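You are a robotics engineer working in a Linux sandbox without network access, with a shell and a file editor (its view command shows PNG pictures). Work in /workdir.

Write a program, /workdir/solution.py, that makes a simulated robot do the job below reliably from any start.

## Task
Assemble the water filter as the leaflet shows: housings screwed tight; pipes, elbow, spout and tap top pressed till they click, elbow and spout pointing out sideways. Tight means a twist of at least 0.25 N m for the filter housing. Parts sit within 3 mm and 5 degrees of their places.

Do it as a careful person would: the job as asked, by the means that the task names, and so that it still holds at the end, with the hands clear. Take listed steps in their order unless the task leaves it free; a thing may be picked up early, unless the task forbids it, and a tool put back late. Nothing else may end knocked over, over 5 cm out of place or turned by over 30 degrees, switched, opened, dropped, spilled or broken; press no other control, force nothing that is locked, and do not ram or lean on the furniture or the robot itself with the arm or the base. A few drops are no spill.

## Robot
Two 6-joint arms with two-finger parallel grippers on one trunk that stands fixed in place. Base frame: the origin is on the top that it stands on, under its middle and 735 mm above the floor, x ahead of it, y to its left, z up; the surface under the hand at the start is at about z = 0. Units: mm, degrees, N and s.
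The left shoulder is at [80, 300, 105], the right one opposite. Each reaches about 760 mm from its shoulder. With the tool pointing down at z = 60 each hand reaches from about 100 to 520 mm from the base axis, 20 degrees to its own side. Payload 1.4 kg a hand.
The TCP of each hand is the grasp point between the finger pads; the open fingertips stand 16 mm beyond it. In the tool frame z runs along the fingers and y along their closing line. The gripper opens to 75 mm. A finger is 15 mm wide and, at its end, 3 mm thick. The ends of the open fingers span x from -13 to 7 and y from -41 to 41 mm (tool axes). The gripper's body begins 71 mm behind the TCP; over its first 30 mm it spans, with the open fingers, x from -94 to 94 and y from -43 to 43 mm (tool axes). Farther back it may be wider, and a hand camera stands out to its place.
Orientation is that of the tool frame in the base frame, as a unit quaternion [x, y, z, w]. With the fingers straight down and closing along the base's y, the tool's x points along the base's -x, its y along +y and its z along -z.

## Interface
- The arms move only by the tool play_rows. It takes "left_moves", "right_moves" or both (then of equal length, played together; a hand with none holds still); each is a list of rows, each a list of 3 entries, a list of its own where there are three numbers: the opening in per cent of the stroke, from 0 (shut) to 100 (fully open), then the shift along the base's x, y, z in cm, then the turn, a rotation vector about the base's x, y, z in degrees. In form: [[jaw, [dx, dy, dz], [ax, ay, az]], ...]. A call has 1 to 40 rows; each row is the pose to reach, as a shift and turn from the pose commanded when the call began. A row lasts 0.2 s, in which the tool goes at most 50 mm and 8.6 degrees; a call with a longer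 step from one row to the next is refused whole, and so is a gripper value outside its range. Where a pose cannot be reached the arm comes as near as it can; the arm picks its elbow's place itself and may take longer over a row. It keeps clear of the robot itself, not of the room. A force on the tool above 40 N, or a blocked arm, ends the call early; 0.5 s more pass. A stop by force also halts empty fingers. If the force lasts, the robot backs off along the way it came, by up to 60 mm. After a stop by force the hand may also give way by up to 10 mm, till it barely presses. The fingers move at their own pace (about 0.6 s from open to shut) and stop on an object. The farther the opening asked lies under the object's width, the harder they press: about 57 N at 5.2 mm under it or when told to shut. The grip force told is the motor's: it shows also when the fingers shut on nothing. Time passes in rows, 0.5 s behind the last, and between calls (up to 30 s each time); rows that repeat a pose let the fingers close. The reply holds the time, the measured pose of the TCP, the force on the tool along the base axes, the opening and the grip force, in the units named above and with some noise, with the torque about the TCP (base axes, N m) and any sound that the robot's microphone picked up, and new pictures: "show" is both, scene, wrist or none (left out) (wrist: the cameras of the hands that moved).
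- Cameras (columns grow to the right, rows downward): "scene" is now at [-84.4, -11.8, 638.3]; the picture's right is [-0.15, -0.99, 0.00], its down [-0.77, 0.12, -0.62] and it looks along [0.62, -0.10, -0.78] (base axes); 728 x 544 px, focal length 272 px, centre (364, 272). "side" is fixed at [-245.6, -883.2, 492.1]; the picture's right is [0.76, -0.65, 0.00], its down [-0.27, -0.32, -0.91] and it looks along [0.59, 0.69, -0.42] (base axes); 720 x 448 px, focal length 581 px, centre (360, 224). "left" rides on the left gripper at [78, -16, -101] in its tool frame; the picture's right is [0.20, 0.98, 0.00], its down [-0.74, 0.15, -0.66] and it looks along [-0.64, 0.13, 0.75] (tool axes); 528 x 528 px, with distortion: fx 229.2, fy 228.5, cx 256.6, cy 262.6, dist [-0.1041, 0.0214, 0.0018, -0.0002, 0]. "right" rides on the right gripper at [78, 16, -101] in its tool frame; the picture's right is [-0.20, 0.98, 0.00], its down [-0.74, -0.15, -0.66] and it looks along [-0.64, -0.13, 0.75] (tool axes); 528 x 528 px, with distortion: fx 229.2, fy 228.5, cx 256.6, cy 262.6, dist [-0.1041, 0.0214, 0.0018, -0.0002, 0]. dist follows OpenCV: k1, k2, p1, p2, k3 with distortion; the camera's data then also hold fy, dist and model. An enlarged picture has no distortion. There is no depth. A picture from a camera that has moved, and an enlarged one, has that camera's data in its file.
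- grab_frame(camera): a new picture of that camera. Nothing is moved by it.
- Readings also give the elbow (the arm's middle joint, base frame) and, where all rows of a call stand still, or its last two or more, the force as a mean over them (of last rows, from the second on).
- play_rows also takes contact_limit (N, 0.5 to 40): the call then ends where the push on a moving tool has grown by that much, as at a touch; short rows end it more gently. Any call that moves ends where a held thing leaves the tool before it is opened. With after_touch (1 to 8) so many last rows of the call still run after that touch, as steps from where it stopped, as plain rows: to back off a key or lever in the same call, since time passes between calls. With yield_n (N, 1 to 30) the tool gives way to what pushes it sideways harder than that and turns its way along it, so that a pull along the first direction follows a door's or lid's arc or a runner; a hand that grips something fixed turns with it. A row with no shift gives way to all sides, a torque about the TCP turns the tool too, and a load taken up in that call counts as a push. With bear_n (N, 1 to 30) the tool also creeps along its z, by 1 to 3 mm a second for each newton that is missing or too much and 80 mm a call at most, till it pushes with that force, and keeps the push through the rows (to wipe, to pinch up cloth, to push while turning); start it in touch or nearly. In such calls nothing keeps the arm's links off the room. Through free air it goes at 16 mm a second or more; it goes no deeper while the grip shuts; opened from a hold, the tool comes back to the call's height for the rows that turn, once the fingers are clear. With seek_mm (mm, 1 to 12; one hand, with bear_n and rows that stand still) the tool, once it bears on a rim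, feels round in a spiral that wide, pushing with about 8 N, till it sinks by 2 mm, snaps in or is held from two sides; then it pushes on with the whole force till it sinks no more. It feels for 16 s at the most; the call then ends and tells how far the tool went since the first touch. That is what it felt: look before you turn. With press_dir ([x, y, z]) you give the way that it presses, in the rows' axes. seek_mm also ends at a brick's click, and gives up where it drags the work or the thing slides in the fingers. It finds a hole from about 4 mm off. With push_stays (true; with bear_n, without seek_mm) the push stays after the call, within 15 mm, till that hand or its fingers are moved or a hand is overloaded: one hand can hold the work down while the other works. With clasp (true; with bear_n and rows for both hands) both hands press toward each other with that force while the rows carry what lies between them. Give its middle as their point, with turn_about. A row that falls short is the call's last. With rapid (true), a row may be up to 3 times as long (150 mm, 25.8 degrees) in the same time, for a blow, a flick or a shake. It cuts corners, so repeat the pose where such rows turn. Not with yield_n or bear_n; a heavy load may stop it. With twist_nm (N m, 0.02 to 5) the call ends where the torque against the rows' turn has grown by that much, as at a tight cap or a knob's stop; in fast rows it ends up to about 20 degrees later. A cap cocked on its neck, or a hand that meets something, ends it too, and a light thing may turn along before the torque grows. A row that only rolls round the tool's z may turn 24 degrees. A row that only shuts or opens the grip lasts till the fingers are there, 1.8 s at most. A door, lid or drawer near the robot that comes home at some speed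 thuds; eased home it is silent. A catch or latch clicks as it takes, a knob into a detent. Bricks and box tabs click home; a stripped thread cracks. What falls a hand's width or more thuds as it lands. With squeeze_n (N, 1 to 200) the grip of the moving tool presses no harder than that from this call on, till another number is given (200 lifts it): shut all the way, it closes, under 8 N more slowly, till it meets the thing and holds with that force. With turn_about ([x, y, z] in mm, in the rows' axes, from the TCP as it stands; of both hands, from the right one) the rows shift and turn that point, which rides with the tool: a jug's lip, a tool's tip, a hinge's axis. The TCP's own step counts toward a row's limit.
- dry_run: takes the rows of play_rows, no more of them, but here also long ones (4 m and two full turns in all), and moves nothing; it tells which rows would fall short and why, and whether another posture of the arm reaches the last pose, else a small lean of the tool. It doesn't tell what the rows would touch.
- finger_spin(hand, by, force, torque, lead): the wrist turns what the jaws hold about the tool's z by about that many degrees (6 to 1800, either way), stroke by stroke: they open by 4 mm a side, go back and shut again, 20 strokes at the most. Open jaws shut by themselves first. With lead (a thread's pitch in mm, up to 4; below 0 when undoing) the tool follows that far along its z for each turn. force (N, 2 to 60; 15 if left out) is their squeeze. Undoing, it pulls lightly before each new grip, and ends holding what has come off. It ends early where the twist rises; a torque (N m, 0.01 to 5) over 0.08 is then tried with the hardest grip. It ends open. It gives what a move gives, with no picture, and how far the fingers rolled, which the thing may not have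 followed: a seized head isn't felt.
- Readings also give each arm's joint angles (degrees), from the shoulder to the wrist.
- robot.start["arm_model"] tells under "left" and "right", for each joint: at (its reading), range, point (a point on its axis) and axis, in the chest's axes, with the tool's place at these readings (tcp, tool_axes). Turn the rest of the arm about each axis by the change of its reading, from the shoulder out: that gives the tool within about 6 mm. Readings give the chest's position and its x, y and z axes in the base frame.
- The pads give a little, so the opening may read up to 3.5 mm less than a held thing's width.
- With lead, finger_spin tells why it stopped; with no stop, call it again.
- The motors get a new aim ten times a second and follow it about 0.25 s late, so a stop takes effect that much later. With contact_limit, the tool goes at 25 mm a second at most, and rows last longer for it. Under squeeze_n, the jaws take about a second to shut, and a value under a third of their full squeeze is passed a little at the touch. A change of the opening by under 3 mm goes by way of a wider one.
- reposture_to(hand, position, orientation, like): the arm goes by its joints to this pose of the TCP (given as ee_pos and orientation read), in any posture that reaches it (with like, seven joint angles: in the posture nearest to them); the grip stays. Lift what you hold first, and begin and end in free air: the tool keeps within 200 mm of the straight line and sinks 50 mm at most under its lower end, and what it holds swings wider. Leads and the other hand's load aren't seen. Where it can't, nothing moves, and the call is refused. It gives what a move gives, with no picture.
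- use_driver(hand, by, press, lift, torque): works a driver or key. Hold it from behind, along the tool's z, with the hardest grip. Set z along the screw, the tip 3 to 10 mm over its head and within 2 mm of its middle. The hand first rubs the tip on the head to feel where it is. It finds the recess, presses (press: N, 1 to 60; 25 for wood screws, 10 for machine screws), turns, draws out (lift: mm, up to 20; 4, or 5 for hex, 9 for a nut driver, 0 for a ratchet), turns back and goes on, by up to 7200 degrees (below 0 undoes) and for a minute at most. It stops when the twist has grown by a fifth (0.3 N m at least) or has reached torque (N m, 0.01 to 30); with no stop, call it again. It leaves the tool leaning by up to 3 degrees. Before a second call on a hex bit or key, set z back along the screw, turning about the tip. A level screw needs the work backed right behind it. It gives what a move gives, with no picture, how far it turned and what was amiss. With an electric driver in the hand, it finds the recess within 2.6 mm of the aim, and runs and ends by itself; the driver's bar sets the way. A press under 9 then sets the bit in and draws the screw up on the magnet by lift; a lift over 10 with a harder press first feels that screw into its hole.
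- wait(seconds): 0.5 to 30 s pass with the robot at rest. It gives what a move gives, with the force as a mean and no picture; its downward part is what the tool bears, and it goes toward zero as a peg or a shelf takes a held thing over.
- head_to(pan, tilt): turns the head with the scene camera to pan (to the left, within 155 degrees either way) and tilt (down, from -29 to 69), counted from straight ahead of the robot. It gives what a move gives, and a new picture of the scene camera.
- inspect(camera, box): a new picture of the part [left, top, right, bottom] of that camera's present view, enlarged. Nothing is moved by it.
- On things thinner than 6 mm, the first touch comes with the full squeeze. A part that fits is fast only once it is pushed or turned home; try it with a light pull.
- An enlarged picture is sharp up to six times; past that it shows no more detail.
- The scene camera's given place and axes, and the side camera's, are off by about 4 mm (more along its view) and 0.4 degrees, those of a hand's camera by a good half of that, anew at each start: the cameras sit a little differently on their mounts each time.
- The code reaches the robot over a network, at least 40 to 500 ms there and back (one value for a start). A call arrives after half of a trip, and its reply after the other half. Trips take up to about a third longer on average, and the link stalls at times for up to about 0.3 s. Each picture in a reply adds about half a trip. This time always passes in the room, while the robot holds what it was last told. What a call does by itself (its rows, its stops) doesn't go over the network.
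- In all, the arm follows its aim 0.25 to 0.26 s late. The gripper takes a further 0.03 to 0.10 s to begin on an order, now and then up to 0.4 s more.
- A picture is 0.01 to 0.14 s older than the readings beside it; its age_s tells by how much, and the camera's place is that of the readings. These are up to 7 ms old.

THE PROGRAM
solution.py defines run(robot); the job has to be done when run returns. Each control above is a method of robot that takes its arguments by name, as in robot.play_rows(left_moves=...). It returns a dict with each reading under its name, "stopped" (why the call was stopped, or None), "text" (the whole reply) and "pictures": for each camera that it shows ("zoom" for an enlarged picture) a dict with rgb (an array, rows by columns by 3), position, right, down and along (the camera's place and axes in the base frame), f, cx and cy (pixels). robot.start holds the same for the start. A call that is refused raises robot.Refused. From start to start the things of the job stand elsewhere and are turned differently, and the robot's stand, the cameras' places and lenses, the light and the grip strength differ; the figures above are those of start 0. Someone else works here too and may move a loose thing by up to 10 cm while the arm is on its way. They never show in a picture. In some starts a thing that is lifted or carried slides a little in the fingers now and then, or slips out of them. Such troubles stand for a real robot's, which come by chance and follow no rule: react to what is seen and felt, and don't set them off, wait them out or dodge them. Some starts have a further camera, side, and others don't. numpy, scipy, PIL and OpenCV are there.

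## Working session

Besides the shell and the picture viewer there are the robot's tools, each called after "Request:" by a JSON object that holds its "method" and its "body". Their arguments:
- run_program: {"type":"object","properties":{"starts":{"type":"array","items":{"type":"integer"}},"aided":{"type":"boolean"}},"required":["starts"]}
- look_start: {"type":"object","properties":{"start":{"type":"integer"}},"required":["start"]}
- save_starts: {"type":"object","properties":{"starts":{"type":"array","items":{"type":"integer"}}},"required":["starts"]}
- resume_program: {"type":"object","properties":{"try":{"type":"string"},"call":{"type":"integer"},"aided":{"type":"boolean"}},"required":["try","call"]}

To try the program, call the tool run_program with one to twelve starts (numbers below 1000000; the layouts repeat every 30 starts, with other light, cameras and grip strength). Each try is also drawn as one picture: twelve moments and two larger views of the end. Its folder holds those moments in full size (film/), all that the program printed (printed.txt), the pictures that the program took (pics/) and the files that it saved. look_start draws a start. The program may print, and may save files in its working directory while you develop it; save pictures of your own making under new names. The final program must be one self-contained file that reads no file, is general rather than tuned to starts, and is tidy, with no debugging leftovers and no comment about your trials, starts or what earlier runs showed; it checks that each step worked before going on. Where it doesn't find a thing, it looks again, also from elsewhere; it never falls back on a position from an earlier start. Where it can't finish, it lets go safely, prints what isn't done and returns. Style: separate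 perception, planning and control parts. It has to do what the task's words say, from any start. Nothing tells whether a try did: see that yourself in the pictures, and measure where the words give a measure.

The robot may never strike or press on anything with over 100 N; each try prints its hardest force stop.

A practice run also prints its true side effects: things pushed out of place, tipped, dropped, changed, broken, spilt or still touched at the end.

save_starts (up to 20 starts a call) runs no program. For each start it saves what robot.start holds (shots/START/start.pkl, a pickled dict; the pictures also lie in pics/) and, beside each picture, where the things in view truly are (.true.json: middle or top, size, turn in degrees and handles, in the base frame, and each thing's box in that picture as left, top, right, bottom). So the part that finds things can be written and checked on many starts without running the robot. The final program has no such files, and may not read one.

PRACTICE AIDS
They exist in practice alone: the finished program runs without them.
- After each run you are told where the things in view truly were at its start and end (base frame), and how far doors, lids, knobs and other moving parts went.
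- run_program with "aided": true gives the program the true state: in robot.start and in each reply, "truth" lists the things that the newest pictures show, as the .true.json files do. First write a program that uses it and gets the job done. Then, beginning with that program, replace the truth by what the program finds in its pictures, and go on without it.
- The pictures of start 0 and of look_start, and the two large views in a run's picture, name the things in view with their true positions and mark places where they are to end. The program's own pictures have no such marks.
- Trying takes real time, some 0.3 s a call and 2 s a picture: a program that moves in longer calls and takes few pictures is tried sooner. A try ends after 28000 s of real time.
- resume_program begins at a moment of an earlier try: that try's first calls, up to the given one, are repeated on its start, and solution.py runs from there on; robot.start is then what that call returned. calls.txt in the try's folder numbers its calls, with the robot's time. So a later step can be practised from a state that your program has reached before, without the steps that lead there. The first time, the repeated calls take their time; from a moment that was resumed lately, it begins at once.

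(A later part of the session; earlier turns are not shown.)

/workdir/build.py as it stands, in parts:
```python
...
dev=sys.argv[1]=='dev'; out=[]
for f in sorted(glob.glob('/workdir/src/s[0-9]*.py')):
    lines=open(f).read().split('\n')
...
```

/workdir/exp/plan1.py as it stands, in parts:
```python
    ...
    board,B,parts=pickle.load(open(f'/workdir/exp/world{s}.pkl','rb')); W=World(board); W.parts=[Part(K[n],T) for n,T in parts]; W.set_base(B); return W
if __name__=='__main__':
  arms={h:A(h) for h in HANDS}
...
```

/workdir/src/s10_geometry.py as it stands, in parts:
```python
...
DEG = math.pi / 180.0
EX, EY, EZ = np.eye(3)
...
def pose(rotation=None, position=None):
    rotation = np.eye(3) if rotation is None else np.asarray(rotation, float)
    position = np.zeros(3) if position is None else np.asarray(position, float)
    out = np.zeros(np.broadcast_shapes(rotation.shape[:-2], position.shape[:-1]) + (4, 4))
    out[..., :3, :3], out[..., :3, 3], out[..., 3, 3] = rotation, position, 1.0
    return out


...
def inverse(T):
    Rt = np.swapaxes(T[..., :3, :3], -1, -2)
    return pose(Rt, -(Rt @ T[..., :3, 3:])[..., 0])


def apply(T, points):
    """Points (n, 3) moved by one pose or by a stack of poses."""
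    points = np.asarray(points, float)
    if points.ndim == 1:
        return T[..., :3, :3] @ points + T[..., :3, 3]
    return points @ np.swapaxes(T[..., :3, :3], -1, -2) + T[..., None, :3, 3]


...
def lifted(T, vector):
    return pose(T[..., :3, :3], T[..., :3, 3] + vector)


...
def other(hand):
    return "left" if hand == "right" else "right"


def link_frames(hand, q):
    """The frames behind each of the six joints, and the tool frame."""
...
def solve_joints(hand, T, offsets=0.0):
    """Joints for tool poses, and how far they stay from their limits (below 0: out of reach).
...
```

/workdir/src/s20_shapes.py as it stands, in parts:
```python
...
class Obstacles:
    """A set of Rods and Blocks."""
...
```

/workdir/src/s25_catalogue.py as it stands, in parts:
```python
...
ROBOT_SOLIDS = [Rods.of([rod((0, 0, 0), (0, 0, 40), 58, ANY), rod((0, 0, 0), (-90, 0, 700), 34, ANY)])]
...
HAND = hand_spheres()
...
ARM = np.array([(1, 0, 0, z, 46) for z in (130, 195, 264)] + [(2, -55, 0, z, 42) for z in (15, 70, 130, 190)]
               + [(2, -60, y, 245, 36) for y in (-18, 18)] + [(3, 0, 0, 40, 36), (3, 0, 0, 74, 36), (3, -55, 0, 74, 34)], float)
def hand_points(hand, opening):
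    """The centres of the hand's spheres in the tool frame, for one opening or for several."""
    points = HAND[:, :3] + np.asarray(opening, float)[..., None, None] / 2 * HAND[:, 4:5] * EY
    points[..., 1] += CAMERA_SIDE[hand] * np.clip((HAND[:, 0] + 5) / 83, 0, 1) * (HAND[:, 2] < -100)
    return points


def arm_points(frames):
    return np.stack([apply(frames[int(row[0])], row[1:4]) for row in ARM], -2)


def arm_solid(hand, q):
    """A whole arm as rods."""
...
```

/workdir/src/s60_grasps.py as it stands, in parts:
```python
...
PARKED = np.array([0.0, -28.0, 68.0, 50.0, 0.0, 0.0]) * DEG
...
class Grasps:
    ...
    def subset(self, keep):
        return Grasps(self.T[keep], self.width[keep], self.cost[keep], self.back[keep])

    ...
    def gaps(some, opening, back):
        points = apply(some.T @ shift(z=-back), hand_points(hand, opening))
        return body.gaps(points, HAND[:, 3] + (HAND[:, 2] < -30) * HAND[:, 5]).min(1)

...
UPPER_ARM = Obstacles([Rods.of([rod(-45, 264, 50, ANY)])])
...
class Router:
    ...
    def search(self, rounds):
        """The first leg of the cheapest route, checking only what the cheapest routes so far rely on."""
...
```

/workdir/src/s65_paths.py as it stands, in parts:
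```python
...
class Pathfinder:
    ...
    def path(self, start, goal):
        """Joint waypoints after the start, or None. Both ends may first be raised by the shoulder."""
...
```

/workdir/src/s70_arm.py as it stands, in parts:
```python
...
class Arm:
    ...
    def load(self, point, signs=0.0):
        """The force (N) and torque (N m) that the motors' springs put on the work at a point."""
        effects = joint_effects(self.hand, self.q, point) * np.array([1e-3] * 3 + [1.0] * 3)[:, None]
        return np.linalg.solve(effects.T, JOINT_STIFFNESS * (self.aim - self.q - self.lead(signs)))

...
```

```bash
cd /workdir && head -c 1500 runs/011_start1/log.txt; cat > exp/probe.py <<'EOF'
import sys,pickle,re; sys.path.insert(0,'/workdir/src')
from s60_grasps import *
D=pickle.load(open('/workdir/runs/011_start1/probe.pkl','rb'))
import collections
c=collections.Counter(re.sub(r'[-\d.]+','N',t)[:150] for _,_,t in D)
for k,v in c.most_common(6): print(v,repr(k))
EOF
python3 exp/probe.py
```

```text
left hand would fall short: row 32, 33, 34, 35, 36, 37, 38, 39 (row 32: the arm would meet the robot's body; short by 6.0 mm and 0.0 degrees; no clear posture reaches the last pose from here) (stopped text left hand would fall short pictures)
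left hand would fall short: row 39 (row 39: the arm would meet the robot's body; short by 4.0 mm and 0.0 degrees; no clear posture reaches the last pose from here; it does with the tool turned by [-14.0, 5.0, 0.0] degrees about the base axes) (stopped text left hand would fall short pictures)
left hand would fall short: row 36, 37, 38, 39 (row 36: the arm would meet the robot's body; short by 6.0 mm and 0.0 degrees; no clear posture reaches the last pose from here; it does with the tool turned by [-2.0, 30.0, 2.0] degrees about the base axes) (stopped text left hand would fall short pictures)
right hand would fall short: row 33, 34, 35, 36, 37, 38, 39 (row 33: the arm would meet the robot's body; short by 3.0 mm and 0.0 degrees; no clear posture reaches the last pose from here; it does with the tool turned by [-8.0, 13.0, 0.0] degrees about the base axes) (stopped text right hand would fall short pictures)
right hand would fall short: row 37, 38, 39 (row 37: the arm would meet the robot's body; short by 8.0 mm and 0.0 degrees; no clear posture reaches the last pose from here; it does with the tool turned by [-10.0, 10.0, -3.0] degrees about the base axes) (stopped text right hand would fall short pictures)
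every row is in reach (stopped 93 'every row is in reach'
14 "right hand would fall short: row N, N, N (row N: the arm would meet the robot's body; short by N mm and N degrees; no clear posture reaches the last p"
14 "right hand would fall short: row N, N (row N: the arm would meet the robot's body; short by N mm and N degrees; no clear posture reaches the last pose"
10 "left hand would fall short: row N, N (row N: the arm would meet the robot's body; short by N mm and N degrees; no clear posture reaches the last pose "
9 "left hand would fall short: row N, N, N, N (row N: the arm would meet the robot's body; short by N mm and N degrees; no clear posture reaches the last"
8 "left hand would fall short: row N, N, N (row N: the arm would meet the robot's body; short by N mm and N degrees; no clear posture reaches the last po"
```

```bash
cd /workdir && cat > exp/probe.py <<'EOF'
import sys,pickle,re; sys.path.insert(0,'/workdir/src')
from s60_grasps import *
D=pickle.load(open('/workdir/runs/011_start1/probe.pkl','rb'))
def parts(hand,q):
    f=link_frames(hand,q); P=np.r_[apply(f[6],hand_points(hand,60.)),arm_points(f)[1:]]; R=np.r_[HAND[:,3],ARM[1:,4]]
    out={}
    sol={'trunk':[ROBOT_SOLIDS[0].subset([0])],'pole':[ROBOT_SOLIDS[0].subset([1])],'own':ROBOT_SOLIDS[1:3] if hand=='left' else ROBOT_SOLIDS[3:5],'ofoot':ROBOT_SOLIDS[3:5] if hand=='left' else ROBOT_SOLIDS[1:3],'oarm':[arm_solid(other(hand),PARKED)]}
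    for k,s in sol.items():
        g=Obstacles(s).gaps(P,R,far=200); out[k]=(g.min(),g.argmin(),P[g.argmin()])
    own=apply(inverse(f[1])@f[6],hand_points(hand,60.)); g=UPPER_ARM.gaps(own,HAND[:,3],far=200); out['upper']=(g.min(),g.argmin(),P[g.argmin()])
    return out
import collections
G=collections.defaultdict(list)
for hand,rows,t in D:
    m=re.search(r'\(row (\d+): ([^;]*);',t)
    k=int(m.group(1))-2 if m else len(rows)-1
    o=parts(hand,rows[k]); name=min(o,key=lambda n:o[n][0]); g,i,P=o[name]
    G[(m.group(2)[-12:] if m else 'free',name)].append((round(g),'A' if i>=len(HAND) else tuple(HAND[i,[0,2]].round().astype(int).tolist()),P.round().astype(int).tolist()))
if __name__=='__main__':
  for k,v in G.items():
    v.sort(key=lambda e:-e[0]); print(k,len(v),'gaps',np.percentile([e[0] for e in v],[0,25,50,75,100]))
    if k[0]!='free': print('    ',v[:7])
EOF
python3 exp/probe.py
```

```text
("robot's body", 'upper') 91 gaps [-20.   -7.   -3.    0.5  28. ]
     [(28, (2, -10), [103, -402, 72]), (10, (-2, -37), [135, 259, 60]), (9, (-5, -56), [118, 358, 132]), (7, (-32, -37), [138, -244, 96]), (6, (-5, -56), [138, 320, 129]), (6, (-5, -56), [126, -273, 146]), (6, (-2, -37), [151, -303, 85])]
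('free', 'upper') 48 gaps [-19.    -9.    -5.    -2.75   0.  ]
("robot's body", 'own') 6 gaps [ 1.    4.25  6.   17.5  25.  ]
     [(25, (-7, 14), [96, -405, 35]), (21, (5, 14), [113, -378, 31]), (7, (5, 14), [109, 349, 16]), (5, (-84, -56), [119, -344, 17]), (4, (-13, 6), [103, 190, 15]), (1, (78, -104), [113, -192, 31])]
("robot's body", 'pole') 21 gaps [-14. -10.  -2.   2.  96.]
     [(96, (-80, -97), [120, -34, 183]), (14, 'A', [41, 44, 241]), (8, (78, -104), [45, -28, 101]), (5, 'A', [45, 0, 223]), (4, 'A', [48, -18, 189]), (2, 'A', [41, 4, 293]), (1, (-84, -56), [30, 15, 107])]
('free', 'pole') 36 gaps [-24.   -16.25  -9.    -4.     0.  ]
("robot's body", 'oarm') 3 gaps [-4.  -2.5 -1.   9.5 20. ]
     [(20, (-84, -56), [119, -235, 72]), (-1, (78, -104), [39, -235, 146]), (-4, (-84, -56), [68, -248, 153])]
('free', 'trunk') 3 gaps [-3.  -2.5 -2.  -1.5 -1. ]
('he shoulder)', 'upper') 3 gaps [ 75.  88. 101. 103. 105.]
     [(105, (-84, -56), [181, 441, 125]), (101, (-25, -56), [248, 310, 88]), (75, (-84, -56), [173, 199, 141])]
('he other arm', 'oarm') 12 gaps [-10.    -0.5    3.     7.25  10.  ]
     [(10, (-84, -56), [134, 274, 73]), (8, (-84, -56), [131, -255, 112]), (8, (-84, -56), [144, 270, 109]), (7, (-84, -56), [146, 290, 117]), (5, (-84, -56), [142, -284, 118]), (5, (78, -104), [147, 282, 83]), (1, (78, -104), [140, -256, 93])]
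('free', 'own') 3 gaps [-18. -18. -18. -13.  -8.]
("robot's body", 'ofoot') 2 gaps [ 9. 10. 11. 12. 13.]
     [(13, (5, 14), [105, 202, 23]), (9, (1, 14), [113, 199, 18])]
('he shoulder)', 'ofoot') 1 gaps [93. 93. 93. 93. 93.]
     [(93, (-44, -105), [215, 72, 131])]
('free', 'ofoot') 1 gaps [-9. -9. -9. -9. -9.]
('he other arm', 'ofoot') 1 gaps [-16. -16. -16. -16. -16.]
     [(-16, (78, -104), [108, 204, -1])]
("robot's body", 'trunk') 8 gaps [-4.    3.    6.    7.75 17.  ]
     [(17, (-47, -37), [69, 33, 57]), (10, (-84, -56), [52, -40, 61]), (7, (-84, -56), [74, 15, 45]), (6, (1, -22), [70, 3, 40]), (6, (-84, -56), [72, -18, 47]), (5, (-25, -10), [66, -6, 43]), (-3, (78, -104), [70, -31, 41])]
('free', 'oarm') 2 gaps [-3.   -2.75 -2.5  -2.25 -2.  ]
('he shoulder)', 'own') 2 gaps [ 71.   78.5  86.   93.5 101. ]
     [(101, (-84, -56), [208, -439, 120]), (71, (-84, -56), [185, -173, 66])]
```

```bash
cd /workdir && cat > exp/probe2.py <<'EOF'
from probe import *
for hand,rows,t in D:
    m=re.search(r'\(row (\d+): ([^;]*);',t)
    if not m: continue
    k=int(m.group(1))-2; o=parts(hand,rows[k]); g=min(v[0] for v in o.values())
    if g>11: print(hand,k,round(g),(rows[k+1]/DEG).round(),m.group(2)[:34],{n:round(v[0]) for n,v in o.items() if v[0]<100})
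import json,glob
for run in ('010_start7',):
    f=sorted(glob.glob(f'/workdir/runs/{run}/pics/*.json'))[-1]; j=json.load(open(f)); print(f,list(j)[:12])
    C=pose(np.stack([j['right'],j['down'],j['along']],1),j['position'])
    M=pose(np.array([[-.2,.98,0],[-.74,-.15,-.66],[-.64,-.13,.75]]).T,(78,16,-101))
    T=C@inverse(M); u,_,vt=np.linalg.svd(T[:3,:3]); T[:3,:3]=u@vt
    for dz in (0,-14,-25):
        q=solve_joints('right',lifted(T,dz*EZ))[0]; print((q/DEG).round(),T[:3,3].round(),{n:round(v[0]) for n,v in parts('right',q).items()})
EOF
cd exp; python3 probe2.py
```

```text
left 30 20 [-80.  38.  85.  22. -12.  33.] the arm would meet the robot's bod {'pole': 74, 'ofoot': 30, 'oarm': 20}
left 10 101 [ 23.  30. 123.  81.  37. -68.] joint 3 at its end (1 is at the sh {}
left 11 75 [-54. -13. 130.  75. -33.  98.] joint 3 at its end (1 is at the sh {'upper': 75}
left 10 105 [  65.    1.  126.   72.   40. -100.] joint 3, 5 at its end (1 is at the {}
right 11 93 [ 78.  47.  75.  85.  34. -86.] joint 5 at its end (1 is at the sh {'ofoot': 93}
right 11 96 [  77.    0.  118.   63.    6. -100.] the arm would meet the robot's bod {'pole': 96}
right 32 17 [ 84.  -1. 136.   8.  -0. -48.] the arm would meet the robot's bod {'trunk': 17, 'pole': 21}
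right 27 13 [ 77.  49.  57.  58. -11.  15.] the arm would meet the robot's bod {'trunk': 89, 'pole': 91, 'ofoot': 13, 'oarm': 15}
right 27 28 [-55. -16. 136.  67.  10.  38.] the arm would meet the robot's bod {'own': 37, 'upper': 28}
right 11 71 [ 64.  19. 129.  77.  51. -65.] joint 3 at its end (1 is at the sh {'own': 71}
right 30 21 [-37.  -1. 134.  77.  26. 102.] the arm would meet the robot's bod {'own': 21, 'upper': 28}
right 31 14 [ 91.  22. 108.  14.  34.  69.] the arm would meet the robot's bod {'trunk': 60, 'pole': 14, 'ofoot': 33, 'oarm': 57}
right 30 25 [-15.   8. 140.  70.  24. -64.] the arm would meet the robot's bod {'own': 25, 'upper': 26}
right 10 101 [-56.   9. 119.  79. -41.  83.] joint 3 at its end (1 is at the sh {}
/workdir/runs/010_start7/pics/084_zoom.json ['position', 'right', 'down', 'along', 'f', 'cx', 'cy', 'age_s']
[ 55. -46. 166.  -5. -38. -20.] [127. -45.  88.] {'trunk': 55, 'pole': 73, 'own': 18, 'ofoot': 200, 'oarm': 200, 'upper': 60}
[ 55. -44. 169. -10. -38. -20.] [127. -45.  88.] {'trunk': 47, 'pole': 72, 'own': 6, 'ofoot': 200, 'oarm': 200, 'upper': 51}
[ 55. -42. 171. -14. -38. -20.] [127. -45.  88.] {'trunk': 44, 'pole': 70, 'own': 6, 'ofoot': 200, 'oarm': 200, 'upper': 45}
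```

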